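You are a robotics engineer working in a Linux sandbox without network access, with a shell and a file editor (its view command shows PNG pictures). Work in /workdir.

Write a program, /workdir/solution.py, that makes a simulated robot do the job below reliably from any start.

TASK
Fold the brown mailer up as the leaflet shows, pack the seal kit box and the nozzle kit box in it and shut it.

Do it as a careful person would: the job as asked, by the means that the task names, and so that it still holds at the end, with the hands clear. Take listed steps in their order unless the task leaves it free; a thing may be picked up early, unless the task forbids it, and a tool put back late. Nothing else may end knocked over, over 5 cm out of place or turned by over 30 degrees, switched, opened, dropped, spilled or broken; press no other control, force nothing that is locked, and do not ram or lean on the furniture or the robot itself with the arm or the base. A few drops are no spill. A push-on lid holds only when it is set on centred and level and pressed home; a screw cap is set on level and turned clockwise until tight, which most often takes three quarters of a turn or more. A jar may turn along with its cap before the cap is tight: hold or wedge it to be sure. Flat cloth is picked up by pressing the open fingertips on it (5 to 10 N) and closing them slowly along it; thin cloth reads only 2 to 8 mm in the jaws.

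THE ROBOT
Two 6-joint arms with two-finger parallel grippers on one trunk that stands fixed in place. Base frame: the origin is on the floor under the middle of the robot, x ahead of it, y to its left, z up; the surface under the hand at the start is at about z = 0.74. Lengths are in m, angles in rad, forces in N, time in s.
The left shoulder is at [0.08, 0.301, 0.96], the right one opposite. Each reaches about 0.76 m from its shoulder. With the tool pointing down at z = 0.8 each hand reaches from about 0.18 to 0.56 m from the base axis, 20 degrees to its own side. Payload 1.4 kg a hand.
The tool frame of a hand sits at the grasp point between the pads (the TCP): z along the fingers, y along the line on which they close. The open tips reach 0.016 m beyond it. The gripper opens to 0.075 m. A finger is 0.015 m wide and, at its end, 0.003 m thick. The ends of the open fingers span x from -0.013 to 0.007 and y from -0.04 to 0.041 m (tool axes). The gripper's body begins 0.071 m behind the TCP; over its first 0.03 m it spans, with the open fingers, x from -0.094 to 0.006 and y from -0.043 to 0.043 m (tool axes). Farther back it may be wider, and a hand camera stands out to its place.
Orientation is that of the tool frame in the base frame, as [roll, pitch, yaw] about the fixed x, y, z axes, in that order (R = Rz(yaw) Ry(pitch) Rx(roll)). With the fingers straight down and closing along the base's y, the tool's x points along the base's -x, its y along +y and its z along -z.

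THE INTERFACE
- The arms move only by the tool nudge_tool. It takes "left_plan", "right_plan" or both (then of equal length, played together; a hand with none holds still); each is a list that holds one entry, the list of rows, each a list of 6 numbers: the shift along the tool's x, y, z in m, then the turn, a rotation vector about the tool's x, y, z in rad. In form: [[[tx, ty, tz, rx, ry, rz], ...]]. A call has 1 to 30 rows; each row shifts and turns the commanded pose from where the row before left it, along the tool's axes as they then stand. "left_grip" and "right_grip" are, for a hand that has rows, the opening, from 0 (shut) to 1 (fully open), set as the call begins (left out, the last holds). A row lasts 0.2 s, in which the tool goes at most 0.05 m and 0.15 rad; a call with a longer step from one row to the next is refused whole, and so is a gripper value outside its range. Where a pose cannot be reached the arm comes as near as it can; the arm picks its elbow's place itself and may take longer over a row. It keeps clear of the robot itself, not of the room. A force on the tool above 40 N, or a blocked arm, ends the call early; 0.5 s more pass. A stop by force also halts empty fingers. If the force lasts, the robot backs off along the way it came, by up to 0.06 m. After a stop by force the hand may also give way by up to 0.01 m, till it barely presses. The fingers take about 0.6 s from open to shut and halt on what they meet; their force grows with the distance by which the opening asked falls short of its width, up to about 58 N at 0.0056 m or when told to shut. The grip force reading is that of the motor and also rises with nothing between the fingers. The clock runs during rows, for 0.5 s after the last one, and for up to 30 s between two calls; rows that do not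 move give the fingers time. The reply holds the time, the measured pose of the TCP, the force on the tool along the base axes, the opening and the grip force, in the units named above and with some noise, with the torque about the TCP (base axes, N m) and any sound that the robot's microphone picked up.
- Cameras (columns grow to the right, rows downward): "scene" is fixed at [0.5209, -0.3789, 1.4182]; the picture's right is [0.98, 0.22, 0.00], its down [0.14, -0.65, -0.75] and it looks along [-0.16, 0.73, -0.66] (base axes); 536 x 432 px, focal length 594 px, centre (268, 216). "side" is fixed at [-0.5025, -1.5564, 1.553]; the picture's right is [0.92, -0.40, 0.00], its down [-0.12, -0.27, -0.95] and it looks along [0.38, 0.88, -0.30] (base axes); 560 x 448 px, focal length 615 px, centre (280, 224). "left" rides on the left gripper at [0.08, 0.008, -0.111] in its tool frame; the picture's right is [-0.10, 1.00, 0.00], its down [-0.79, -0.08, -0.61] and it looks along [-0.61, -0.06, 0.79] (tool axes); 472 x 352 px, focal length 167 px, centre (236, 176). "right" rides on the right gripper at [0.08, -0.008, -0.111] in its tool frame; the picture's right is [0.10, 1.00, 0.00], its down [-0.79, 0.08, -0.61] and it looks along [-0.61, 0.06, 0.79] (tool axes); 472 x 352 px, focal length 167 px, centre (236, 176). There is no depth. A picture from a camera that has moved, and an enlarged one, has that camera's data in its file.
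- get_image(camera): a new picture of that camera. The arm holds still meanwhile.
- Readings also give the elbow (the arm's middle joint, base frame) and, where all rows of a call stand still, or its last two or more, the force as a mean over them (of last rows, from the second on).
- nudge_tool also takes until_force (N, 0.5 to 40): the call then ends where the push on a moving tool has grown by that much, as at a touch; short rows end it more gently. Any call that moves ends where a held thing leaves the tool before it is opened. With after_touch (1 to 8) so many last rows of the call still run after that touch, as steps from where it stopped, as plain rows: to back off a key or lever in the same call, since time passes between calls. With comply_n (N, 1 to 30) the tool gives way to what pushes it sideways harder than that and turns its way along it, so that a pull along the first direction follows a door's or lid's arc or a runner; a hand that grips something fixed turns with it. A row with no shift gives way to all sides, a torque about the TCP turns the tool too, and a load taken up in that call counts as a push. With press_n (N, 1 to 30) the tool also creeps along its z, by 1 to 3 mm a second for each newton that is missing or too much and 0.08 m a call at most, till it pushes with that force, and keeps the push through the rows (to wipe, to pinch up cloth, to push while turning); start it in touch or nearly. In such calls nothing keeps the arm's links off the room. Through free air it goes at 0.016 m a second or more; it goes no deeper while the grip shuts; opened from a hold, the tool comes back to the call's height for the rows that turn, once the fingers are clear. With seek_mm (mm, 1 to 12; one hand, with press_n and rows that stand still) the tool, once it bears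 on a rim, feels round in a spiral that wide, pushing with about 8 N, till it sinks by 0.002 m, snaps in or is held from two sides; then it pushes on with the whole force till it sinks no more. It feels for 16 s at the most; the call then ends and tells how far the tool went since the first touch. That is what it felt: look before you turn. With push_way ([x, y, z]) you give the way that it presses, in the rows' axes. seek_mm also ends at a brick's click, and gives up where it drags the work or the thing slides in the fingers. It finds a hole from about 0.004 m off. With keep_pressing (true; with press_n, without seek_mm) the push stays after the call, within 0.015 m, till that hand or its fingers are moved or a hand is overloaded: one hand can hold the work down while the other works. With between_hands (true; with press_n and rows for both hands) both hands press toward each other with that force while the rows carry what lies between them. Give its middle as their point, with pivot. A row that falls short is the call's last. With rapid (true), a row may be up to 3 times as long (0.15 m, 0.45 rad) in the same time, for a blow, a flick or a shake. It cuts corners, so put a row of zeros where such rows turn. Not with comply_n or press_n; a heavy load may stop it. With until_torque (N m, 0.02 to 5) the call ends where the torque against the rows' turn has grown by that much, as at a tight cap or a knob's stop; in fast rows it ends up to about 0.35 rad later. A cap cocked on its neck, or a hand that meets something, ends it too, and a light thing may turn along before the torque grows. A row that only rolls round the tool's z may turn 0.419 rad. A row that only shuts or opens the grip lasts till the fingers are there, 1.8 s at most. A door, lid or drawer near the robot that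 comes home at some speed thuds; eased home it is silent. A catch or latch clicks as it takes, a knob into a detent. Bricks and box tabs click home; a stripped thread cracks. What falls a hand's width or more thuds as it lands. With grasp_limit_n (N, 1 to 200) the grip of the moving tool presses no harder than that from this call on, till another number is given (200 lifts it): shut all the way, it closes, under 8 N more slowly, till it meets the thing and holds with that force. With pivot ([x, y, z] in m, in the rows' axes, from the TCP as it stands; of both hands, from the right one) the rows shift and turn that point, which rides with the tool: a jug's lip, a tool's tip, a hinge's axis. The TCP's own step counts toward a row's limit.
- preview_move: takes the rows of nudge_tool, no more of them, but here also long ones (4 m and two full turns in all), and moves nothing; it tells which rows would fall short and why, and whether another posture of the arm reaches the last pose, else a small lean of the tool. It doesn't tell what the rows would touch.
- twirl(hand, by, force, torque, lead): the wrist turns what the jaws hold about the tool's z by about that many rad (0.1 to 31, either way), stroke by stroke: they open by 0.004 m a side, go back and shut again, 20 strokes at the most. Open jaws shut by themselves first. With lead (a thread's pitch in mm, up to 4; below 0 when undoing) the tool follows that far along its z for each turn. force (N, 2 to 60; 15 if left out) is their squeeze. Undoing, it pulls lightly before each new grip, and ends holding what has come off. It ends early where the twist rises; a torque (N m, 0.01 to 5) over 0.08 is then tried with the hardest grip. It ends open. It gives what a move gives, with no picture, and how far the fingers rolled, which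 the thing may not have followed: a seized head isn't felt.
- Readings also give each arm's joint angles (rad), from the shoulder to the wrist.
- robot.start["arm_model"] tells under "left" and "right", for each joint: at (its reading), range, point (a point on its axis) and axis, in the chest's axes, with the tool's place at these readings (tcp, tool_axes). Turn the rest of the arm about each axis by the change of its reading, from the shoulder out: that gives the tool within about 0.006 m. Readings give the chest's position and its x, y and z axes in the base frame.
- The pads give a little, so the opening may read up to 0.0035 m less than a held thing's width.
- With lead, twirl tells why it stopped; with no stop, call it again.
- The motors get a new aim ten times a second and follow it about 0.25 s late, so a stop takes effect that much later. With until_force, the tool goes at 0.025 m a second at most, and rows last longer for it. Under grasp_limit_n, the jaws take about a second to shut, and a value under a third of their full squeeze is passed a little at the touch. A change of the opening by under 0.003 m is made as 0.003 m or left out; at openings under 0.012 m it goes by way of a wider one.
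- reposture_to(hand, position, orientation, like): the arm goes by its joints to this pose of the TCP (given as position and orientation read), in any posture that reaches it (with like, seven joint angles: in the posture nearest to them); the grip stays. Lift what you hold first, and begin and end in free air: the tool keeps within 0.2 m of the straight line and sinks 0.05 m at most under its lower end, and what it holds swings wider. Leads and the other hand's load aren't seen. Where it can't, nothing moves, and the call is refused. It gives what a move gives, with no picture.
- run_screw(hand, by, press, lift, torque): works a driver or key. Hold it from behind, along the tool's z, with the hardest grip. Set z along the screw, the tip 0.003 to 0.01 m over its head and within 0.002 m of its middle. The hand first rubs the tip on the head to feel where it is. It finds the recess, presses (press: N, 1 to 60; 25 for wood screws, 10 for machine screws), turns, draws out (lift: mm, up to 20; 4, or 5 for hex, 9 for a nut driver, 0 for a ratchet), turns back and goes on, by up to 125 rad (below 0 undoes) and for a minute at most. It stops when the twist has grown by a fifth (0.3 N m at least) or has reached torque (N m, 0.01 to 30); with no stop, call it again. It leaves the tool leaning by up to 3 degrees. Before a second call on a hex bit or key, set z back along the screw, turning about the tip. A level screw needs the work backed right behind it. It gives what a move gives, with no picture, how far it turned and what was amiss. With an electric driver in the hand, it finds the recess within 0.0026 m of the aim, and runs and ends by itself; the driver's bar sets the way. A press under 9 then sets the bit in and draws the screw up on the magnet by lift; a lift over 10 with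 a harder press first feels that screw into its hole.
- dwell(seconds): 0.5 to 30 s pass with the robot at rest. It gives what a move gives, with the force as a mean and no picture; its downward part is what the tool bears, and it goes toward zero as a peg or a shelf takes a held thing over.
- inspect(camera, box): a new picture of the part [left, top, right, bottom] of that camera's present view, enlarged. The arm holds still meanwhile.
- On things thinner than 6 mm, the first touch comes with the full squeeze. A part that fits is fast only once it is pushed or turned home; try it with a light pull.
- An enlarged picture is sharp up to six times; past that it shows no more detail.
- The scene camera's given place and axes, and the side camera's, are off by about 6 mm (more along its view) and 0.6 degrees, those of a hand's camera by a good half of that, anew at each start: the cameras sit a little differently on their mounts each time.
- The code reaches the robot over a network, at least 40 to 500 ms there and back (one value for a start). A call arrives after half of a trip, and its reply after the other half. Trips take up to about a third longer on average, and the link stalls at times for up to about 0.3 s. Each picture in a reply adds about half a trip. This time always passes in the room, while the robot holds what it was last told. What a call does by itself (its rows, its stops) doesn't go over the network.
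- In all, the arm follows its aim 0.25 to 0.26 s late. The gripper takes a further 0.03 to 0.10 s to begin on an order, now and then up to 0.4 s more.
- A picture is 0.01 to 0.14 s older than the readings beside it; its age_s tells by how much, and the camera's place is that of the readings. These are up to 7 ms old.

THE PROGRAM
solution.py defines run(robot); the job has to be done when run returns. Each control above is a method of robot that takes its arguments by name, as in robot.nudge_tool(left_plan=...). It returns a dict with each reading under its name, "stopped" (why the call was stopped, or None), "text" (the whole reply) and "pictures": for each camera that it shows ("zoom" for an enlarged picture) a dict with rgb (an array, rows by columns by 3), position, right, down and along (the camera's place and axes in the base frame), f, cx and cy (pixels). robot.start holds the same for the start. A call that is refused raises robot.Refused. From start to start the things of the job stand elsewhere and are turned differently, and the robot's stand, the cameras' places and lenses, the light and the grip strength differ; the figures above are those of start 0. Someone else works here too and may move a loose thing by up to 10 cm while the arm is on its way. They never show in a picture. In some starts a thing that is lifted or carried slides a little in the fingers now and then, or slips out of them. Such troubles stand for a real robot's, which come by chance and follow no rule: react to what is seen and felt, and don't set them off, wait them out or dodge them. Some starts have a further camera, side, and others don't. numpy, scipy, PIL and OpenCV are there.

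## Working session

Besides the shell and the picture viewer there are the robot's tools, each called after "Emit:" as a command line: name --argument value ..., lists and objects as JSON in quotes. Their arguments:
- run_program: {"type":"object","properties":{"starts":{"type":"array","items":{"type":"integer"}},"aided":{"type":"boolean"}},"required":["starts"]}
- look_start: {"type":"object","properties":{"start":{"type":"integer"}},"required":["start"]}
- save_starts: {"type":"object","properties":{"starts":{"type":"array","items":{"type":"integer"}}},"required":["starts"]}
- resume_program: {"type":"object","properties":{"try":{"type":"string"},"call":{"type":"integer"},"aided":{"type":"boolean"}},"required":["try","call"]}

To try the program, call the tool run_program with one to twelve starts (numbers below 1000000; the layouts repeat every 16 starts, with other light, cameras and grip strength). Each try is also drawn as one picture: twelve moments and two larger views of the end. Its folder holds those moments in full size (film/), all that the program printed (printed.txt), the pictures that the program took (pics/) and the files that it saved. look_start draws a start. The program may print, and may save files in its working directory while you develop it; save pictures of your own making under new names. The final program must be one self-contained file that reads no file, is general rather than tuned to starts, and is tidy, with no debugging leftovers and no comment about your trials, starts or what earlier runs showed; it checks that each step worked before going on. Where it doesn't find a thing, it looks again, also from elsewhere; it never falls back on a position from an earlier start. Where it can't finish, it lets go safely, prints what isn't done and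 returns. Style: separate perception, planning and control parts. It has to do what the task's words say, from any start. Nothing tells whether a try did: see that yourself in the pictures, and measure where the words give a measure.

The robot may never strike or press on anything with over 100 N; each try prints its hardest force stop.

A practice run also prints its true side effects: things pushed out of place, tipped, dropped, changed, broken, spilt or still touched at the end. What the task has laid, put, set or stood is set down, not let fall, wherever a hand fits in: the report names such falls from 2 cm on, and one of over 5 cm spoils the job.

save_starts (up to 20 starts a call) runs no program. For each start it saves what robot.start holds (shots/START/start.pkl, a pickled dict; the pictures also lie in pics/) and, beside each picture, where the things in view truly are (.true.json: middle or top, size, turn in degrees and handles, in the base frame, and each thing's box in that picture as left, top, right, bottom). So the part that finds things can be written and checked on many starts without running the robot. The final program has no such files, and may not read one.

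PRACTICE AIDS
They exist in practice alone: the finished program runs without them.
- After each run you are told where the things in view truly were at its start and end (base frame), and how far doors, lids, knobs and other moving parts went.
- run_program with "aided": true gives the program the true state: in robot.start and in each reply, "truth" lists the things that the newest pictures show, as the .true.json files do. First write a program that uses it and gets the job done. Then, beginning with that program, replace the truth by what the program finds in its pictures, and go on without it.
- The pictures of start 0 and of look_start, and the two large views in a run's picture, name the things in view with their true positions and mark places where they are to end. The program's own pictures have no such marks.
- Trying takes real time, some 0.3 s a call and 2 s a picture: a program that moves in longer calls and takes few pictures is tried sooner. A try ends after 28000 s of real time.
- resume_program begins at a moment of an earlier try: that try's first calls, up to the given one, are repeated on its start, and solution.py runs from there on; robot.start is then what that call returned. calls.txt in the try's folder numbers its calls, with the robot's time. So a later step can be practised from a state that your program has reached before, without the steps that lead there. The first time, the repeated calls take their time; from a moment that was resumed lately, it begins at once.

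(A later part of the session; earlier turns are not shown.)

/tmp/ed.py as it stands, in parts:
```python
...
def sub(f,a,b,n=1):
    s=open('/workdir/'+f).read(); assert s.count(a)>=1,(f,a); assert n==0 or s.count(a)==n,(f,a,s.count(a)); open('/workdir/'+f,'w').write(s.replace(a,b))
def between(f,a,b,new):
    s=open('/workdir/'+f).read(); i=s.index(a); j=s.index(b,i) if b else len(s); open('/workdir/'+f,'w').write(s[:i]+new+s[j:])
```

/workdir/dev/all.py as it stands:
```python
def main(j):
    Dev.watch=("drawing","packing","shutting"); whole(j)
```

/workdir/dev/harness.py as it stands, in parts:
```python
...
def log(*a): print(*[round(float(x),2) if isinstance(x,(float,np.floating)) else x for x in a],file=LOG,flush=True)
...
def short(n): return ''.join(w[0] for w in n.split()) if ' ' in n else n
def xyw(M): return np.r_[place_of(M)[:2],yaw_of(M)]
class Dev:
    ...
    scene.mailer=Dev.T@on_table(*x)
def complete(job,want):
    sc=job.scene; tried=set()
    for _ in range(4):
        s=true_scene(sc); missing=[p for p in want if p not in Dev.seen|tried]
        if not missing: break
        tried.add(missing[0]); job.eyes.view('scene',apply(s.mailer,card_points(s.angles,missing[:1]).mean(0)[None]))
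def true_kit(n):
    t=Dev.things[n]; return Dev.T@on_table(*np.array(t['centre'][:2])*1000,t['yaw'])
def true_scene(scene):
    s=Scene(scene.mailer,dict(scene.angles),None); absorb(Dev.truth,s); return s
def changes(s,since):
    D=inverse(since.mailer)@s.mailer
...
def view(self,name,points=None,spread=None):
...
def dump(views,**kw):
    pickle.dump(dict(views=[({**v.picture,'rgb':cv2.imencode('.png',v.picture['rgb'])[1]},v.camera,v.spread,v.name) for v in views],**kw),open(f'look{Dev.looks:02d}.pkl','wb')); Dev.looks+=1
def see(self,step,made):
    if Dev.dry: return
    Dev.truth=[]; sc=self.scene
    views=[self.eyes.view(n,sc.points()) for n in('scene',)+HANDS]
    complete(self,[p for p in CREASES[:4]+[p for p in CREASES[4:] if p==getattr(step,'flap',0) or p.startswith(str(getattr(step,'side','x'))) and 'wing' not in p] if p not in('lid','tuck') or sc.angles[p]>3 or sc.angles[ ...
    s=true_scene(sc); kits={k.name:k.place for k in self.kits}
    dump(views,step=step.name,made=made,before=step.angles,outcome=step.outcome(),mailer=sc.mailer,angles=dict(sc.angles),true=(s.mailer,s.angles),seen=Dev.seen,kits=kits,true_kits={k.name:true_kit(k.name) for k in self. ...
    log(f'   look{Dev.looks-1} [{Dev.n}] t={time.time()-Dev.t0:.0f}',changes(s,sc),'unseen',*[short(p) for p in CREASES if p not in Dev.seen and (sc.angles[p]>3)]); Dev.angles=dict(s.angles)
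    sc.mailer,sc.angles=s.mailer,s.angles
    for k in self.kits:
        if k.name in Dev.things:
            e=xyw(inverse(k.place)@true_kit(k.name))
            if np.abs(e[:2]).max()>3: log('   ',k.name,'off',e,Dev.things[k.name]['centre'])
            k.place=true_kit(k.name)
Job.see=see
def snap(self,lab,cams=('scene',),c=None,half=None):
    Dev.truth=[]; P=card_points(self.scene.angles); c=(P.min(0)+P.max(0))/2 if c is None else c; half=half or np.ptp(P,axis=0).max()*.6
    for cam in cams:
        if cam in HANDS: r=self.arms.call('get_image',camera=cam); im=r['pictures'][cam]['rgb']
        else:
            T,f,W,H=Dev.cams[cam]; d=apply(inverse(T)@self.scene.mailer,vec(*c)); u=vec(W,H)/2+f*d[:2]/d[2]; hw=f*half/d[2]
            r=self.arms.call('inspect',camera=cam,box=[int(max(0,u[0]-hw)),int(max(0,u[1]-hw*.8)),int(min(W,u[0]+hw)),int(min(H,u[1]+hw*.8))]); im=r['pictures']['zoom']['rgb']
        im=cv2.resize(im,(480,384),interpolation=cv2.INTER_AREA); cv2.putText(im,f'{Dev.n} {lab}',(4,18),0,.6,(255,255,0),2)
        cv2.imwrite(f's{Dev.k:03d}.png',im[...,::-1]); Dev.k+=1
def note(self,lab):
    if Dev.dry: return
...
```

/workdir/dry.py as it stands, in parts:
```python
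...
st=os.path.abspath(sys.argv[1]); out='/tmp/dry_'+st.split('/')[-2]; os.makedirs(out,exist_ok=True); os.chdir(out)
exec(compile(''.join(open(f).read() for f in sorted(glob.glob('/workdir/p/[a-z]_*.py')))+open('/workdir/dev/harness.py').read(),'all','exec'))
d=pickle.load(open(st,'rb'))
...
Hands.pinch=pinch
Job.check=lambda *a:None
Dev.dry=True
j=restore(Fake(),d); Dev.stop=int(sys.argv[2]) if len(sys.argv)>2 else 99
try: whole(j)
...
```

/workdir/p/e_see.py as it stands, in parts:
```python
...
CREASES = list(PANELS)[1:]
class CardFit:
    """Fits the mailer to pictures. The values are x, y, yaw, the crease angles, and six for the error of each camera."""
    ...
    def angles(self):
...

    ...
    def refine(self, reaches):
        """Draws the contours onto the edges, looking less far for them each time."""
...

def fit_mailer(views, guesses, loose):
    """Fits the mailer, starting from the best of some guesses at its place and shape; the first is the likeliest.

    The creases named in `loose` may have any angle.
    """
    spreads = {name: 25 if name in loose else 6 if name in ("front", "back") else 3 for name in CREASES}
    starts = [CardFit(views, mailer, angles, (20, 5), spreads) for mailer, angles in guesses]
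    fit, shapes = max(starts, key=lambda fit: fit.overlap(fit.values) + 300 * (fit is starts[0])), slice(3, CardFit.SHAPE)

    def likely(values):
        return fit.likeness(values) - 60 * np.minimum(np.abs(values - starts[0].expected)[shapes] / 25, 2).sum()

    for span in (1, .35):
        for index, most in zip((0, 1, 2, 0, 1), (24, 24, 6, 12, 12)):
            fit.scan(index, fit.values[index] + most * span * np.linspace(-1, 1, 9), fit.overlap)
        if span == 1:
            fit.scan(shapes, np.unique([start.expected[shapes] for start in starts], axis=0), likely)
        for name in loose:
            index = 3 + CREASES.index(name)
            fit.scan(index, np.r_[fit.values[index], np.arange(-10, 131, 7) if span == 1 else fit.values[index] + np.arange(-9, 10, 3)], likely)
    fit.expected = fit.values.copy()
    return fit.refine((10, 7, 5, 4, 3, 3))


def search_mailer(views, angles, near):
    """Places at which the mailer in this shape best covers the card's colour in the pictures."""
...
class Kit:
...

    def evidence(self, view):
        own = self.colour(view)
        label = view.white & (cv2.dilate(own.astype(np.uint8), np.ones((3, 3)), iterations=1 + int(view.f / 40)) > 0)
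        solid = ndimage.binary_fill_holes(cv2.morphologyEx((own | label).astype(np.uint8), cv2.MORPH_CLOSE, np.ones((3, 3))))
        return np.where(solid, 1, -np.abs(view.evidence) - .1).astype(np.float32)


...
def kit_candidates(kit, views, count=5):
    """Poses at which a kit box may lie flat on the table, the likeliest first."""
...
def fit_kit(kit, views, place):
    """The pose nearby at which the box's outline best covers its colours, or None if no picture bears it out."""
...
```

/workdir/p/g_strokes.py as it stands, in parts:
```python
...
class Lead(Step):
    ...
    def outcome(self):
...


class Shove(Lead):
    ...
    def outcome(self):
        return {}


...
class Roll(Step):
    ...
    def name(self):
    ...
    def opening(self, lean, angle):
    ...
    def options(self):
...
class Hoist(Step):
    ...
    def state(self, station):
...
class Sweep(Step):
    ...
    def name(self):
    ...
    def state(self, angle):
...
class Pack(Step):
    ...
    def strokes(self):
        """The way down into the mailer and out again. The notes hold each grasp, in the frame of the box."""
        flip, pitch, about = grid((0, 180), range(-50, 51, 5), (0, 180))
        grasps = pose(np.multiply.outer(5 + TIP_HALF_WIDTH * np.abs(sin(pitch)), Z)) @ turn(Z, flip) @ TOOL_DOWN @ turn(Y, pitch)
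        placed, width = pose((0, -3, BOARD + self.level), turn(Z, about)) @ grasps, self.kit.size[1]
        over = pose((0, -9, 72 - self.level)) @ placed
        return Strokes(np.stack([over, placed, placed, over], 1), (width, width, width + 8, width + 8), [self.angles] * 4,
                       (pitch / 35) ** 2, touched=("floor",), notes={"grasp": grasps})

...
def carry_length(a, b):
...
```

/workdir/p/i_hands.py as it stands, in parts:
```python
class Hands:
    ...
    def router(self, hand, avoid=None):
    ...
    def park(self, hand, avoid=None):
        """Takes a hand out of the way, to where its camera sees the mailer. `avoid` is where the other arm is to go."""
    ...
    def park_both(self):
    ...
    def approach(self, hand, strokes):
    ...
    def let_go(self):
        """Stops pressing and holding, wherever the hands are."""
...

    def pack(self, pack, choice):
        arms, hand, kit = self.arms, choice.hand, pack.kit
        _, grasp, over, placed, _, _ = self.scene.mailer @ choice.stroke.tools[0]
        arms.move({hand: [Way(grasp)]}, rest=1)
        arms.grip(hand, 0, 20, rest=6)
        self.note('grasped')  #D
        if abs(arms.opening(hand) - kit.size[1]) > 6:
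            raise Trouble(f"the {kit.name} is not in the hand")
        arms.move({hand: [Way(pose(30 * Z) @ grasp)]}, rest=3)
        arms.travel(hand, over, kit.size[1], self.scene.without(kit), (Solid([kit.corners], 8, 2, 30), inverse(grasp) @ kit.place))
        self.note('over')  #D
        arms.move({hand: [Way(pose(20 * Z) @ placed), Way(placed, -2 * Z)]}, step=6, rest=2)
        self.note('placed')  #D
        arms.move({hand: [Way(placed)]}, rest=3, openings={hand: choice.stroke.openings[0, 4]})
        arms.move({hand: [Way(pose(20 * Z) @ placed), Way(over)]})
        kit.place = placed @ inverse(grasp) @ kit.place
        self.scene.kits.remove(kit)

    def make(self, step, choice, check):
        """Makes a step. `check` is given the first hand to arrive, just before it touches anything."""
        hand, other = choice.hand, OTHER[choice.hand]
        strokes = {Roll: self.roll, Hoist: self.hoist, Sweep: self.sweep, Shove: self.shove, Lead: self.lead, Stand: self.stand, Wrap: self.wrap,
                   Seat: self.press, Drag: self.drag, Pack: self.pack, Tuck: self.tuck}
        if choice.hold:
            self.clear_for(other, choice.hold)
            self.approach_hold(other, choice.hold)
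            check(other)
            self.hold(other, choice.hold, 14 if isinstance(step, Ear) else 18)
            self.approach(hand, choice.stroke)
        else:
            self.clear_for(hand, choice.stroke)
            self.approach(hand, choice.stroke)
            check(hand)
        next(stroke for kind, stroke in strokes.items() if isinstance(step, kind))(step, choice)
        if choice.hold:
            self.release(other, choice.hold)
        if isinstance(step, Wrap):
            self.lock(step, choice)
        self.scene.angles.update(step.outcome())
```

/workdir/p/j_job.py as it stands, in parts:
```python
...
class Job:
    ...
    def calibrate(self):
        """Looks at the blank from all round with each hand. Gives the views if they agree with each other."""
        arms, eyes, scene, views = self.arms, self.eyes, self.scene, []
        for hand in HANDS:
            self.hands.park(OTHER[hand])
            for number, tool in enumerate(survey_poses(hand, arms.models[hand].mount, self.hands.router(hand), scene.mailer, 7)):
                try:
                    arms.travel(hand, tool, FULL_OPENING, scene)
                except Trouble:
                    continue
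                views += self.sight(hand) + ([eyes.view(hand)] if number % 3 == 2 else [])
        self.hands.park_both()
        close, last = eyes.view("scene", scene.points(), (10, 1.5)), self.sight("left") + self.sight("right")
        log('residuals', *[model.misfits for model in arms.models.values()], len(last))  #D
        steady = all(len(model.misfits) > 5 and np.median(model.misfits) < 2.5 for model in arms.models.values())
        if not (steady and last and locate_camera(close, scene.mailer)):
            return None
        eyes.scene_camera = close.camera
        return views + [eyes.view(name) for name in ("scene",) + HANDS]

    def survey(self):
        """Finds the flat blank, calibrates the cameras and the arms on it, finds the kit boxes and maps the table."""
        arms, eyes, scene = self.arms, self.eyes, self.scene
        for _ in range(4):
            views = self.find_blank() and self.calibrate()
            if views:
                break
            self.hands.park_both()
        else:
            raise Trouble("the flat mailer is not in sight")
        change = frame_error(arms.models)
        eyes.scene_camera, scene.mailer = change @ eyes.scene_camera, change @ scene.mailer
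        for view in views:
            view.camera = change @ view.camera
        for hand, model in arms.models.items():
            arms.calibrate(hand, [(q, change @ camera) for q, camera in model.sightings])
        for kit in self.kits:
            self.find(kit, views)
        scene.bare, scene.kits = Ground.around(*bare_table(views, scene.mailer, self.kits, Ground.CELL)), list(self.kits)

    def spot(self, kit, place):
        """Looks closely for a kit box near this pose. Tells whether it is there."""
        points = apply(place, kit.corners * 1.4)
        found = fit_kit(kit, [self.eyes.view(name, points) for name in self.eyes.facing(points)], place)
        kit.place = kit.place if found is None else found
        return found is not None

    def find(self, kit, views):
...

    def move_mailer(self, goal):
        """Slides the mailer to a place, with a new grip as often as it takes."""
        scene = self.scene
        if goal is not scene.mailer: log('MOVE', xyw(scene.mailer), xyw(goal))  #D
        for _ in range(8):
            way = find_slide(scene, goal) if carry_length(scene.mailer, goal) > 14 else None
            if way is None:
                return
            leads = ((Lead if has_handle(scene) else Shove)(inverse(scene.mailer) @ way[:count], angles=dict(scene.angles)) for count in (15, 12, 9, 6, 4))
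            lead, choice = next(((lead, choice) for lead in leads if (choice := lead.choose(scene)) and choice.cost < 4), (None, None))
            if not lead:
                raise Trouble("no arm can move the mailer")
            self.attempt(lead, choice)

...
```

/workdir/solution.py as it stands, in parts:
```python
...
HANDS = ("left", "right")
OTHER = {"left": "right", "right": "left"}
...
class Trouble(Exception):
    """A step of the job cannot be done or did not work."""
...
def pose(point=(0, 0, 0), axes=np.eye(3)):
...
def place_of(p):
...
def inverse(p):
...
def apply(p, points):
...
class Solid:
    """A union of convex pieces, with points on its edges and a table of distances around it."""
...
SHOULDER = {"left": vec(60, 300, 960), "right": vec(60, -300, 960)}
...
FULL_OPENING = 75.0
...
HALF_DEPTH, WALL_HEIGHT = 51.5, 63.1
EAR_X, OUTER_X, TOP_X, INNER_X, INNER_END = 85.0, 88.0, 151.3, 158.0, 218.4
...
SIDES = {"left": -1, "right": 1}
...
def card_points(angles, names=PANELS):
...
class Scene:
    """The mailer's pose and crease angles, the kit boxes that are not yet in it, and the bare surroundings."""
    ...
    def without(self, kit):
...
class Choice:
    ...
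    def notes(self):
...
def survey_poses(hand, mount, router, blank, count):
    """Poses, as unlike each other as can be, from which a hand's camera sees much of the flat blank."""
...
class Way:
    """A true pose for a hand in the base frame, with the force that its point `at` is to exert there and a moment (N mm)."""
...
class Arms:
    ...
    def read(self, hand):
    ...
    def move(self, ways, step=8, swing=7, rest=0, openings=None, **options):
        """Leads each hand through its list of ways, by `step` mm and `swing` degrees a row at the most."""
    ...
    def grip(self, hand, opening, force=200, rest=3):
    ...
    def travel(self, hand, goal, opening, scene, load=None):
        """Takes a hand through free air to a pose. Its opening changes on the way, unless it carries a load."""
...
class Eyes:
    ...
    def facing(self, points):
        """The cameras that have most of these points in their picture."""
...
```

```bash
cd /workdir; cp -r p w/p_ctx12; python3 - <<'EOF'
exec(open('/workdir/w/ed.py').read())
f='p/j_job.py'
between(f,'    def spot(self, kit, place):','    def move_mailer(self, goal):','''    def views(self, points=None):
        return [self.eyes.view(name, points) for name in ("scene",) + HANDS]

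    def spot(self, kit, place):
        """Looks closely for a kit box near this pose. Tells whether it is there."""
        points = apply(place, kit.corners * 1.4)
        views = [self.eyes.view(name, points) for name in self.eyes.facing(points)]
        found = fit_kit(kit, views, place)
        dump(views, kit=kit.name, place=place, found=found)  #D
        kit.place = kit.place if found is None else found
        return found is not None

    def views_from_elsewhere(self, place):
        """Pictures of the table round a place, from one pose of a hand after another."""
        for hand in sorted(HANDS, key=lambda hand: np.linalg.norm(SHOULDER[hand] - place_of(place))):
            self.hands.park(OTHER[hand])
            for tool in survey_poses(hand, self.arms.models[hand].mount, self.hands.router(hand), place, 3):
                self.arms.travel(hand, tool, FULL_OPENING, self.scene)
                yield [self.eyes.view(hand), self.eyes.view("scene")]

    def find_kit(self, kit, views):
        """Finds a kit box on the table, in these pictures or else from elsewhere."""
        for views in itertools.chain([views], self.views_from_elsewhere(self.scene.mailer if kit.place is None else kit.place)):
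            if any(self.spot(kit, place) for place in kit_candidates(kit, views)):
                return
        raise Trouble(f"the {kit.name} is not in sight")

    def find_mailer(self, guesses, loose):
        """Finds how the mailer lies and how far its creases are bent, near these guesses or else farther off."""
        scene = self.scene
        for _ in range(3):
            self.hands.park_both()
            views = self.views(np.vstack([apply(mailer, card_points(angles)) for mailer, angles in guesses[:2]]))
            fit = fit_mailer(views, guesses, loose)
            report(self, views, guesses, loose, fit)  #D
            if fit.agreement > .8 and fit.count > 120:
                scene.mailer, scene.angles = fit.mailer, fit.angles
                return
            views, shapes = self.views(), [angles for _, angles in guesses]
            fits = [fit_mailer(views, [(place, angles) for angles in shapes], loose) for place in search_mailer(views, shapes[0], scene.mailer)]
            fit = max(fits, key=lambda fit: fit.agreement)
            scene.mailer, guesses, loose = fit.mailer, [(fit.mailer, angles) for angles in [fit.angles] + shapes], unlocked(fit.angles)
            self.hands.lookouts.clear()
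        raise Trouble("the mailer is not in sight")

    def look(self, step, before):
        """Finds what has come of a step that was begun with the mailer at `before`."""
        scene, states = self.scene, [step.angles, *step.options[0].states, {**step.angles, **step.outcome()}]
        guesses = [(scene.mailer, scene.angles)] + [(before @ state.get("place", np.eye(4)), state) for state in states]
        self.find_mailer(guesses, [name for name in CREASES if np.ptp([state[name] for state in states]) > 10])
        if isinstance(step, (Drag, Pack)) and not self.spot(step.kit, step.kit.place):
            self.find_kit(step.kit, self.views())
        scene.kits = [kit for kit in self.kits if kit in scene.kits and kit is not getattr(step, "kit", None) or not kit.lies_in(scene.mailer)]

    def check(self, hand, kit=None):
        """With a hand poised, makes sure that the mailer, or else this kit box, is where it was when the step was planned."""
        scene = self.scene
        if kit:
            planned = kit.place
            if not self.spot(kit, planned) or carry_length(planned, kit.place) > 20:
                raise Trouble(f"the {kit.name} has been moved")
            return
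        views = [self.eyes.view(name, scene.points()) for name in ("scene", OTHER[hand])]
        fit = CardFit(views, scene.mailer, scene.angles, (20, 5)).refine((8, 5, 4, 3))
        if fit.agreement < .85 or carry_length(fit.mailer, scene.mailer) > 3: log('   check', fit.agreement, fit.count, xyw(inverse(scene.mailer) @ fit.mailer))  #D
        if fit.agreement < .6 or carry_length(fit.mailer, scene.mailer) > 7:
            dump(views, guesses=[(scene.mailer, scene.angles)], loose=[])  #D
            raise Trouble("the mailer has been moved")

    def attempt(self, step, choice):
        """Makes a step and looks at what came of it. Tells whether it went as planned."""
        log('STEP', step.name, choice.hand, f'{choice.cost:.1f}', *[f'{k}={np.round(v, 1)}' for k, v in choice.notes.items() if np.ndim(v) < 2])  #D
        before = self.scene.mailer
        try:
            self.hands.make(step, choice, self.check)
            made = True
        except Trouble as trouble:
            print(f"{step.name}: {trouble}")
            log('TROUBLE', trouble); self.hands.note('trouble')  #D
            self.hands.let_go()
            made = False
        self.look(step, before)
        return made

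''')
sub(f,'            self.find(kit, views)','            self.find_kit(kit, views)')
sub(f,'return views + [eyes.view(name) for name in ("scene",) + HANDS]','return views + self.views()')
f='p/e_see.py'
sub(f,'''def fit_mailer(views, guesses, loose):''','''def unlocked(angles):
    """The creases that are not held fast by a rolled side wall."""
    rolled = [side for side in SIDES if angles[side + " top"] + angles[side + " inner"] > 165]
    return [name for name in CREASES if "wing" in name or name.split()[0] not in rolled + ["front", "back"] * (len(rolled) // 2)]


def fit_mailer(views, guesses, loose):''')
sub(f,'''else 3 for name in CREASES}''','''else 3 for name in unlocked(guesses[0][1]) + loose}''')
sub(f,'''    def evidence(self, view):
        own''','''    def lies_in(self, mailer):
        return bool((np.abs(apply(inverse(mailer), self.outline)[:, :2]) < (OUTER_X, HALF_DEPTH + 5)).all())

    def evidence(self, view):
        own''')
f='p/i_hands.py'
between(f,'    def pack(self, pack, choice):','    def make(self, step, choice, check):','''    def pack(self, pack, choice, check):
        arms, hand, kit, scene = self.arms, choice.hand, pack.kit, self.scene
        grasp, (over, placed) = kit.place @ choice.notes["grasp"], scene.mailer @ choice.stroke.tools[0, 2:4]

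        def held():
            return abs(arms.opening(hand) - kit.size[1]) < 6

        def carry(tool):
            arms.travel(hand, tool, kit.size[1], scene.without(kit), (Solid([kit.corners], 8, 2, 30), inverse(choice.notes["grasp"])))
            if not held():
                raise Trouble(f"the {kit.name} has slipped out of the hand")

        def set_down(tool, opening):
            arms.move({hand: [Way(pose(20 * Z) @ tool), Way(tool, -2 * Z)]}, step=6, rest=2)
            self.note('placed')  #D
            if (arms.tool(hand) - tool)[2, 3] > 17:
                raise Trouble(f"the {kit.name} has met something on its way down")
            arms.move({hand: [Way(tool)]}, rest=3, openings={hand: opening})
            kit.place = tool @ inverse(choice.notes["grasp"])

        arms.move({hand: [Way(pose(25 * Z) @ grasp), Way(grasp)]}, rest=1)
        arms.grip(hand, 0, 20, rest=6)
        self.note('grasped')  #D
        if not held():
            raise Trouble(f"the {kit.name} is not in the hand")
        try:
            arms.move({hand: [Way(pose(30 * Z) @ grasp)]}, rest=3)
            carry(over)
            self.note('over')  #D
            check(hand)
            set_down(placed, choice.stroke.openings[0, 4])
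        except Trouble:
            if held():
                carry(pose(30 * Z) @ grasp)
                set_down(grasp, FULL_OPENING)
            raise
        arms.move({hand: [Way(pose(20 * Z) @ placed), Way(over)]})

''')
sub(f,'Pack: self.pack,','Pack: partial(self.pack, check=check),')
sub(f,'''            self.approach(hand, choice.stroke)
            check(hand)''','''            self.approach(hand, choice.stroke)
            check(hand, getattr(step, "kit", None))''')
sub('p/g_strokes.py','over = pose((0, -9, 72 - self.level)) @ placed','over = pose((0, -9, 80 - self.level)) @ placed')
f='dev/harness.py'
between(f,'def complete(job,want):','def true_kit(n):','')
between(f,'def see(self,step,made):','def snap(self,lab','''def report(self,views,guesses,loose,fit):
    sc=self.scene; s=Scene(fit.mailer,fit.angles,None); out=''
    if Dev.aided:
        t=true_scene(s); e=xyw(inverse(t.mailer)@s.mailer); out=f'ERR {e} '+' '.join(f'{short(k)}{v-t.angles[k]:+.0f}' for k,v in s.angles.items() if abs(v-t.angles[k])>3.5); Dev.truth=[]
    dump(views,guesses=guesses,loose=loose,step=Dev.step); Dev.tilt=0
    log(f'   look{Dev.looks-1} [{Dev.n}] t={time.time()-Dev.t0:.0f} ag={fit.agreement:.2f}/{fit.count}',changes(s,sc),out); Dev.angles=dict(s.angles)
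_views=Job.views
def views(self,points=None): Dev.truth=[]; return _views(self,points)
Job.views=views
''')
sub('dry.py','Job.check=lambda *a:None','''Job.check=lambda *a:None
Job.find_mailer=lambda self,*a:self.hands.park_both()
Job.spot=lambda *a:True''')
sub('dev/all.py','("drawing","packing","shutting")','("drawing","packing")')
EOF
cat w/t_see.py; cat lg.sh; ./b.py all; wc solution.py; pkill -f dry.py
```

```text
exec(open('/workdir/w/lib2.py').read())
ims=[]
for f in sys.argv[1:]:
    V,d=load_look(f); out={**d['before'],**d['outcome']}; t=time.time()
    G=[(d['mailer'],out),(d['mailer'],d['before'])][::1 if d['made'] else -1]
    loose=[n for n in CREASES if abs(out[n]-d['before'][n])>10]
    fit=fit_mailer(V,G,loose); tm,ta=d['true']; seen=d.get('seen',())
    print(f[9:-4],d['step'][:22],f'agr {fit.agreement:.2f}',fit.count,xyw(inverse(tm)@fit.mailer).round(1),ang(fit.angles),'| err',ang({n:fit.angles[n]-ta[n] for n in seen}),f'{time.time()-t:.1f}s')
    ims+=overlay(fit)
montage(ims[:12],3,size=1500)
#!/bin/bash
# lg.sh RUNDIR [width]: the log, one line a step
grep -v "saved\|residuals" $1/log.txt | awk '/^ /{printf " |%s",$0; next}{printf "\n%s",$0}' | sed -E "s/ +/ /g; s/array\(//g; s/['\{\}\)]//g; s/\[ /[/g; s/ \]/]/g; s/\.([] ,])/\1/g" | cut -c1-${2:-420}; echo
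  2760  15989 141307 solution.py
```

Emit:
run_program --starts '[16,21,24,27]' --aided true

```text
start 16: the program ran to its end; ended at 1238 s after 455 calls; force stops 0; side effects: none; picture: runs/071_start16/film.png
truly, at the start (base frame, m): brown mailer middle [0.406, 0.284, 0.741], turned -25.0 degrees; seal kit box middle [0.231, 0.576, 0.75], turned 82.0 degrees; brown mailer inside top [0.408, 0.288, 0.743], turned -25.0 degrees; nozzle kit box middle [0.239, 0.028, 0.75], turned 35.0 degrees; brown mailer left wall top middle [0.266, 0.349, 0.741], turned to -0.0 degrees (shut 90.0, open 0.0); brown mailer left inner wall middle [0.235, 0.363, 0.741], turned to -0.0 degrees (shut 90.0, open 0.0); brown mailer left outer wall middle [0.297, 0.334, 0.741], turned to -0.0 degrees (shut 90.0, open 0.0); port cap middle [0.322, -0.073, 0.751], turned -90.0 degrees; brown mailer left back ear middle [0.343, 0.403, 0.741], turned to 0.0 degrees (shut 90.0, open 0.0); brown mailer left front ear middle [0.274, 0.255, 0.741], turned to -0.0 degrees (shut 90.0, open 0.0); inlet valve middle [0.39, -0.083, 0.753], turned -90.0 degrees; port cap middle [0.322, -0.135, 0.751], turned -90.0 degrees; brown mailer left lid wing middle [0.384, 0.475, 0.741], turned to 0.0 degrees (shut 90.0, open 0.0); brown mailer back wall middle [0.441, 0.359, 0.741], turned to -0.0 degrees (shut 90.0, open 0.0); inlet valve middle [0.45, -0.083, 0.753], turned -65.0 degrees; brown mailer front wall middle [0.372, 0.209, 0.741], turned to 0.0 degrees (shut 90.0, open 0.0)
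truly, at the end (base frame, m): brown mailer middle [0.384, 0.183, 0.741], turned -90.0 degrees; seal kit box middle [0.231, 0.576, 0.75], turned 82.0 degrees; brown mailer inside top [0.388, 0.183, 0.743], turned -90.0 degrees; nozzle kit box middle [0.239, 0.028, 0.75], turned 35.0 degrees; port cap middle [0.322, -0.197, 0.751], turned -90.0 degrees; port cap middle [0.322, -0.259, 0.751], turned -90.0 degrees; port cap middle [0.322, -0.135, 0.751], turned -90.0 degrees; port cap middle [0.322, -0.321, 0.751], turned -90.0 degrees; port cap middle [0.322, -0.073, 0.751], turned -90.0 degrees; inlet valve middle [0.39, -0.083, 0.753], turned -90.0 degrees; brown mailer left lid wing middle [0.438, 0.283, 0.854], turned to 0.7 degrees (shut 90.0, open 0.0); port cap middle [0.322, -0.383, 0.751], turned -90.0 degrees; outlet valve middle [0.39, -0.373, 0.753], turned -90.0 degrees; inlet valve middle [0.45, -0.083, 0.753], turned -65.0 degrees; brown mailer left wall top middle [0.384, 0.268, 0.804], turned to 94.2 degrees (shut 90.0, open 0.0); outlet valve middle [0.45, -0.373, 0.753], turned -65.0 degrees
truly, parts that move: brown mailer left wall top turns from 90 (shut) to 0 (open) degrees: -0 at the start, -0 to 98.8 on the way, 94.2 at the end; brown mailer left inner wall turns from 90 (shut) to 0 (open) degrees: -0 at the start, -0 to 110.8 on the way, 85.2 at the end; brown mailer left outer wall turns from 90 (shut) to 0 (open) degrees: -0 at the start, -0.1 to 90.5 on the way, 89.6 at the end; brown mailer left back ear turns from 90 (shut) to 0 (open) degrees: 0 at the start, -12 to 147.3 on the way, 89.4 at the end; brown mailer left front ear turns from 90 (shut) to 0 (open) degrees: -0 at the start, -23.7 to 167.3 on the way, 89.6 at the end; brown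 mailer left lid wing turns from 90 (shut) to 0 (open) degrees: 0 at the start, 0 to 1.1 on the way, 0.7 at the end; brown mailer back wall turns from 90 (shut) to 0 (open) degrees: -0 at the start, -0.1 to 147.1 on the way, 88.7 at the end; brown mailer front wall turns from 90 (shut) to 0 (open) degrees: 0 at the start, 0 to 146.7 on the way, 89.6 at the end
raising the tuck flap: the tuck flap did not come up

start 21: the program ran to its end; ended at 1740 s after 823 calls; force stops 1, the hardest at 40 N; side effects: none; picture: runs/071_start21/film.png
truly, at the start (base frame, m): brown mailer middle [0.436, -0.169, 0.741], turned -129.0 degrees; seal kit box middle [0.695, -0.013, 0.75], turned 29.0 degrees; brown mailer inside top [0.439, -0.171, 0.743], turned -129.0 degrees; nozzle kit box middle [0.397, -0.498, 0.75], turned -132.0 degrees; port cap middle [0.168, -0.5, 0.751], turned -135.0 degrees; port cap middle [0.124, -0.544, 0.751], turned -135.0 degrees; inlet valve middle [0.253, -0.511, 0.753], turned -135.0 degrees; port cap middle [0.212, -0.456, 0.751], turned -135.0 degrees; port cap middle [0.08, -0.588, 0.751], turned -135.0 degrees; inlet valve middle [0.295, -0.554, 0.753], turned -110.0 degrees; port cap middle [0.036, -0.631, 0.751], turned -135.0 degrees; inlet valve middle [0.338, -0.596, 0.753], turned -85.0 degrees; outlet valve middle [0.09, -0.759, 0.753], turned -110.0 degrees; outlet valve middle [0.133, -0.801, 0.753], turned -85.0 degrees; brown mailer right inner wall middle [0.318, -0.316, 0.741], turned to -0.0 degrees (shut 90.0, open 0.0); leaflet middle [0.411, -0.804, 0.873], turned -135.0 degrees
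truly, at the end (base frame, m): brown mailer middle [0.464, -0.119, 0.741], turned -85.0 degrees; seal kit box middle [0.455, -0.118, 0.753], turned 94.0 degrees; brown mailer inside top [0.468, -0.119, 0.743], turned -85.0 degrees; nozzle kit box middle [0.455, -0.121, 0.773], turned -85.0 degrees; inlet valve middle [0.295, -0.554, 0.753], turned -110.0 degrees; inlet valve middle [0.338, -0.596, 0.753], turned -85.0 degrees; inlet valve middle [0.253, -0.511, 0.753], turned -135.0 degrees; port cap middle [0.212, -0.456, 0.751], turned -135.0 degrees; brown mailer right wall top middle [0.472, -0.204, 0.805], turned to 86.1 degrees (shut 90.0, open 0.0); brown mailer right lid wing middle [0.468, -0.194, 0.815], turned to 95.4 degrees (shut 90.0, open 0.0); brown mailer right front ear middle [0.443, -0.207, 0.771], turned to 89.5 degrees (shut 90.0, open 0.0); brown mailer right outer wall middle [0.472, -0.208, 0.773], turned to 89.6 degrees (shut 90.0, open 0.0); brown mailer right inner wall middle [0.471, -0.201, 0.774], turned to 93.2 degrees (shut 90.0, open 0.0); brown mailer right back ear middle [0.5, -0.202, 0.771], turned to 89.5 degrees (shut 90.0, open 0.0); port cap middle [0.168, -0.5, 0.751], turned -135.0 degrees; leaflet middle [0.73, -0.487, 0.873], turned -129.0 degrees
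truly, parts that move: brown mailer right inner wall turns from 90 (shut) to 0 (open) degrees: -0 at the start, -0 to 108.6 on the way, 93.2 at the end; brown mailer right lid wing turns from 90 (shut) to 0 (open) degrees: 0 at the start, -1.7 to 161.6 on the way, 95.4 at the end; brown mailer right back ear turns from 90 (shut) to 0 (open) degrees: 0 at the start, -26.8 to 160.9 on the way, 89.5 at the end; brown mailer right wall top turns from 90 (shut) to 0 (open) degrees: -0 at the start, -0 to 99 on the way, 86.1 at the end; brown mailer right outer wall turns from 90 (shut) to 0 (open) degrees: -0 at the start, -0 to 90.5 on the way, 89.6 at the end; brown mailer front wall turns from 90 (shut) to 0 (open) degrees: 0 at the start, 0 to 147.8 on the way, 90.8 at the end; brown mailer left front ear turns from 90 (shut) to 0 (open) degrees: -0 at the start, -27.2 to 159.6 on the way, 89.5 at the end; brown mailer right front ear turns from 90 (shut) to 0 (open) degrees: -0 at the start, -27.2 to 161.1 on the way, 89.5 at the end
raising the tuck flap: the tuck flap did not come up
rolling in the left side wall: a move ended early: stopped in row 2 (left hand): the force on the tool passed its limit at 40 N (the readings are from after the stop); the commanded pose is now the measured one

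start 24: the program ran to its end; ended at 1177 s after 716 calls; force stops 1, the hardest at 40 N; side effects: none; picture: runs/071_start24/film.png
truly, at the start (base frame, m): brown mailer middle [0.412, -0.061, 0.741], turned -128.0 degrees; seal kit box middle [0.732, 0.028, 0.75], turned -110.0 degrees; brown mailer inside top [0.415, -0.063, 0.743], turned -128.0 degrees; nozzle kit box middle [0.356, -0.317, 0.75], turned -75.0 degrees; brown mailer right back ear middle [0.409, -0.196, 0.741], turned to 0.0 degrees (shut 90.0, open 0.0); brown mailer right inner wall middle [0.295, -0.209, 0.741], turned to -0.0 degrees (shut 90.0, open 0.0); brown mailer right wall top middle [0.316, -0.182, 0.741], turned to -0.0 degrees (shut 90.0, open 0.0); brown mailer right outer wall middle [0.338, -0.155, 0.741], turned to -0.0 degrees (shut 90.0, open 0.0); brown mailer right lid wing middle [0.479, -0.241, 0.741], turned to 0.0 degrees (shut 90.0, open 0.0); inlet valve middle [0.26, -0.377, 0.753], turned -110.0 degrees; inlet valve middle [0.217, -0.334, 0.753], turned -135.0 degrees; inlet valve middle [0.302, -0.419, 0.753], turned -85.0 degrees; port cap middle [0.176, -0.279, 0.751], turned -135.0 degrees; brown mailer right front ear middle [0.281, -0.095, 0.741], turned to -0.0 degrees (shut 90.0, open 0.0); brown mailer back wall middle [0.477, -0.112, 0.741], turned to -0.0 degrees (shut 90.0, open 0.0); brown mailer lid middle [0.541, -0.163, 0.741], turned to -0.0 degrees (shut 90.0, open 0.0)
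truly, at the end (base frame, m): brown mailer middle [0.46, -0.158, 0.742], turned -82.0 degrees; seal kit box middle [0.732, 0.028, 0.75], turned -110.0 degrees; brown mailer inside top [0.464, -0.157, 0.743], turned -82.0 degrees; nozzle kit box middle [0.385, -0.354, 0.75], turned -76.0 degrees; leaflet middle [0.375, -0.627, 0.873], turned -135.0 degrees; inlet valve middle [0.302, -0.419, 0.753], turned -85.0 degrees; brown mailer left inner wall middle [0.435, 0.029, 0.742], turned to 0.1 degrees (shut 90.0, open 0.0); inlet valve middle [0.26, -0.377, 0.753], turned -110.0 degrees; brown mailer left wall top middle [0.439, -0.004, 0.742], turned to 0.0 degrees (shut 90.0, open 0.0); brown mailer left outer wall middle [0.444, -0.039, 0.742], turned to 0.0 degrees (shut 90.0, open 0.0); brown mailer left front ear middle [0.378, -0.061, 0.766], turned to -0.0 degrees (shut 90.0, open 0.0); inlet valve middle [0.217, -0.334, 0.753], turned -135.0 degrees; brown mailer left back ear middle [0.527, -0.04, 0.742], turned to -0.0 degrees (shut 90.0, open 0.0); brown mailer right inner wall middle [0.486, -0.345, 0.742], turned to 0.1 degrees (shut 90.0, open 0.0); brown mailer right front ear middle [0.407, -0.274, 0.766], turned to 0.0 degrees (shut 90.0, open 0.0); brown mailer right wall top middle [0.481, -0.311, 0.742], turned to -0.1 degrees (shut 90.0, open 0.0)
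truly, parts that move: brown mailer right back ear turns from 90 (shut) to 0 (open) degrees: 0 at the start, 0 to 0 on the way, 0 at the end; brown mailer right inner wall turns from 90 (shut) to 0 (open) degrees: -0 at the start, -0.1 to 0.1 on the way, 0.1 at the end; brown mailer right wall top turns from 90 (shut) to 0 (open) degrees: -0 at the start, -0.1 to -0 on the way, -0.1 at the end; brown mailer right outer wall turns from 90 (shut) to 0 (open) degrees: -0 at the start, -0 to 0.8 on the way, 0.1 at the end; brown mailer right lid wing turns from 90 (shut) to 0 (open) degrees: 0 at the start, 0 to 0 on the way, 0 at the end; brown mailer right front ear turns from 90 (shut) to 0 (open) degrees: -0 at the start, -0 to -0 on the way, 0 at the end; brown mailer back wall turns from 90 (shut) to 0 (open) degrees: -0 at the start, -0.1 to 0.2 on the way, -0.1 at the end; brown mailer lid turns from 90 (shut) to 0 (open) degrees: -0 at the start, -0 to -0 on the way, -0 at the end
not in the right hand
moving the mailer: the front wall is not in the right hand
moving the mailer: the front wall is not in the right hand
moving the mailer: the front wall is not in the right hand
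moving the mailer: the front wall is not in the right hand
moving the mailer: the front wall is not in the right hand
moving the mailer: the front wall is not in the right hand
moving the mailer: the front wall is not in the right hand
moving the mailer: the front wall is not in the right hand
moving the mailer: the front wall is not in the right hand
moving the mailer: the front wall is not in the right hand
moving the mailer: the front wall is not in the right hand
moving the mailer: the front wall is not in the right hand
moving the mailer: the front wall is not in the right hand
moving the mailer: the front wall is not in the right hand
moving the mailer: the front wall is not in the right hand
moving the mailer: the front wall is not in the right hand
moving the mailer: the front wall is not in the right hand
moving the mailer: the front wall is not in the right hand
moving the mailer: the front wall is not in the right hand
moving the mailer: the front wall is not in the right hand
moving the mailer: the front wall is not in the right hand
moving the mailer: the front wall is not in the right hand
moving the mailer: the front wall is not in the right hand
moving the mailer: the front wall is not in the right hand
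moving the mailer: the front wall is not in the right hand
moving the mailer: the front wall is not in the right hand
moving the mailer: the front wall is not in the right hand
moving the mailer: the front wall is not in the right hand
moving the mailer: the front wall is not in the right hand
moving the mailer: the front wall is not in the right hand
moving the mailer: the front wall is not in the right hand
moving the mailer: the front wall is not in the right hand
moving the mailer: the front wall is not in the right hand
moving the mailer: the front wall is not in the right hand
moving the mailer: the front wall is not in the right hand
moving the mailer: the front wall is not in the right hand
moving the mailer: the front wall is not in the right hand
moving the mailer: the front wall is not in the right hand
moving the mailer: the front wall is not in the right hand
moving the mailer: the front wall is not in the right hand
moving the mailer: the front wall is not in the right hand
moving the mailer: the front wall is not in the right hand

start 27: the program ran to its end; ended at 1173 s after 551 calls; force stops 0; side effects: none; picture: runs/071_start27/film.png
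truly, at the start (base frame, m): brown mailer middle [0.449, -0.105, 0.741], turned -113.0 degrees; seal kit box middle [0.654, 0.118, 0.75], turned -130.0 degrees; brown mailer inside top [0.452, -0.107, 0.743], turned -113.0 degrees; nozzle kit box middle [0.352, -0.377, 0.75], turned -75.0 degrees; brown mailer right front ear middle [0.332, -0.173, 0.741], turned to -0.0 degrees (shut 90.0, open 0.0); brown mailer right wall top middle [0.389, -0.248, 0.741], turned to -0.0 degrees (shut 90.0, open 0.0); brown mailer right outer wall middle [0.403, -0.216, 0.741], turned to -0.0 degrees (shut 90.0, open 0.0); brown mailer right inner wall middle [0.376, -0.279, 0.741], turned to -0.0 degrees (shut 90.0, open 0.0); brown mailer front wall middle [0.372, -0.073, 0.741], turned to 0.0 degrees (shut 90.0, open 0.0); brown mailer right back ear middle [0.483, -0.236, 0.741], turned to 0.0 degrees (shut 90.0, open 0.0); port cap middle [0.211, -0.385, 0.751], turned -135.0 degrees; brown mailer back wall middle [0.526, -0.137, 0.741], turned to -0.0 degrees (shut 90.0, open 0.0); inlet valve middle [0.252, -0.441, 0.753], turned -135.0 degrees; brown mailer right lid wing middle [0.562, -0.261, 0.741], turned to 0.0 degrees (shut 90.0, open 0.0); brown mailer left front ear middle [0.415, 0.025, 0.741], turned to -0.0 degrees (shut 90.0, open 0.0); port cap middle [0.168, -0.429, 0.751], turned -135.0 degrees
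truly, at the end (base frame, m): brown mailer middle [0.489, -0.058, 0.741], turned -92.0 degrees; seal kit box middle [0.654, 0.118, 0.75], turned -130.0 degrees; brown mailer inside top [0.493, -0.058, 0.743], turned -92.0 degrees; nozzle kit box middle [0.352, -0.377, 0.75], turned -75.0 degrees; inlet valve middle [0.295, -0.483, 0.753], turned -110.0 degrees; inlet valve middle [0.337, -0.525, 0.753], turned -85.0 degrees; inlet valve middle [0.252, -0.441, 0.753], turned -135.0 degrees; port cap middle [0.211, -0.385, 0.751], turned -135.0 degrees; port cap middle [0.168, -0.429, 0.751], turned -135.0 degrees; brown mailer left lid wing middle [0.542, 0.041, 0.854], turned to 0.4 degrees (shut 90.0, open 0.0); brown mailer right lid wing middle [0.536, -0.159, 0.854], turned to 0.5 degrees (shut 90.0, open 0.0); brown mailer right wall top middle [0.486, -0.143, 0.804], turned to 94.7 degrees (shut 90.0, open 0.0); brown mailer left wall top middle [0.492, 0.027, 0.804], turned to 94.4 degrees (shut 90.0, open 0.0); brown mailer right front ear middle [0.457, -0.142, 0.772], turned to 89.5 degrees (shut 90.0, open 0.0); brown mailer right outer wall middle [0.486, -0.146, 0.773], turned to 89.6 degrees (shut 90.0, open 0.0); brown mailer left outer wall middle [0.492, 0.031, 0.773], turned to 89.6 degrees (shut 90.0, open 0.0)
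truly, parts that move: brown mailer right front ear turns from 90 (shut) to 0 (open) degrees: -0 at the start, -22 to 159.1 on the way, 89.5 at the end; brown mailer right wall top turns from 90 (shut) to 0 (open) degrees: -0 at the start, -0.2 to 99.3 on the way, 94.7 at the end; brown mailer right outer wall turns from 90 (shut) to 0 (open) degrees: -0 at the start, -0 to 90.4 on the way, 89.6 at the end; brown mailer right inner wall turns from 90 (shut) to 0 (open) degrees: -0 at the start, -0.1 to 110.6 on the way, 84.6 at the end; brown mailer front wall turns from 90 (shut) to 0 (open) degrees: 0 at the start, 0 to 146 on the way, 90.1 at the end; brown mailer right back ear turns from 90 (shut) to 0 (open) degrees: 0 at the start, -25.9 to 152.9 on the way, 89.4 at the end; brown mailer back wall turns from 90 (shut) to 0 (open) degrees: -0 at the start, -0.1 to 147.1 on the way, 89.4 at the end; brown mailer right lid wing turns from 90 (shut) to 0 (open) degrees: 0 at the start, 0 to 0.7 on the way, 0.5 at the end
raising the front flap: the front flap did not come up
raising the tuck flap: the tuck flap did not come up
drawing the seal kit box nearer: the seal kit box has been moved
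drawing the seal kit box nearer: the seal kit box has been moved
drawing the seal kit box nearer: the seal kit box has been moved
drawing the seal kit box nearer: the seal kit box has been moved
drawing the seal kit box nearer: the seal kit box has been moved
drawing the seal kit box nearer: the seal kit box has been moved
```

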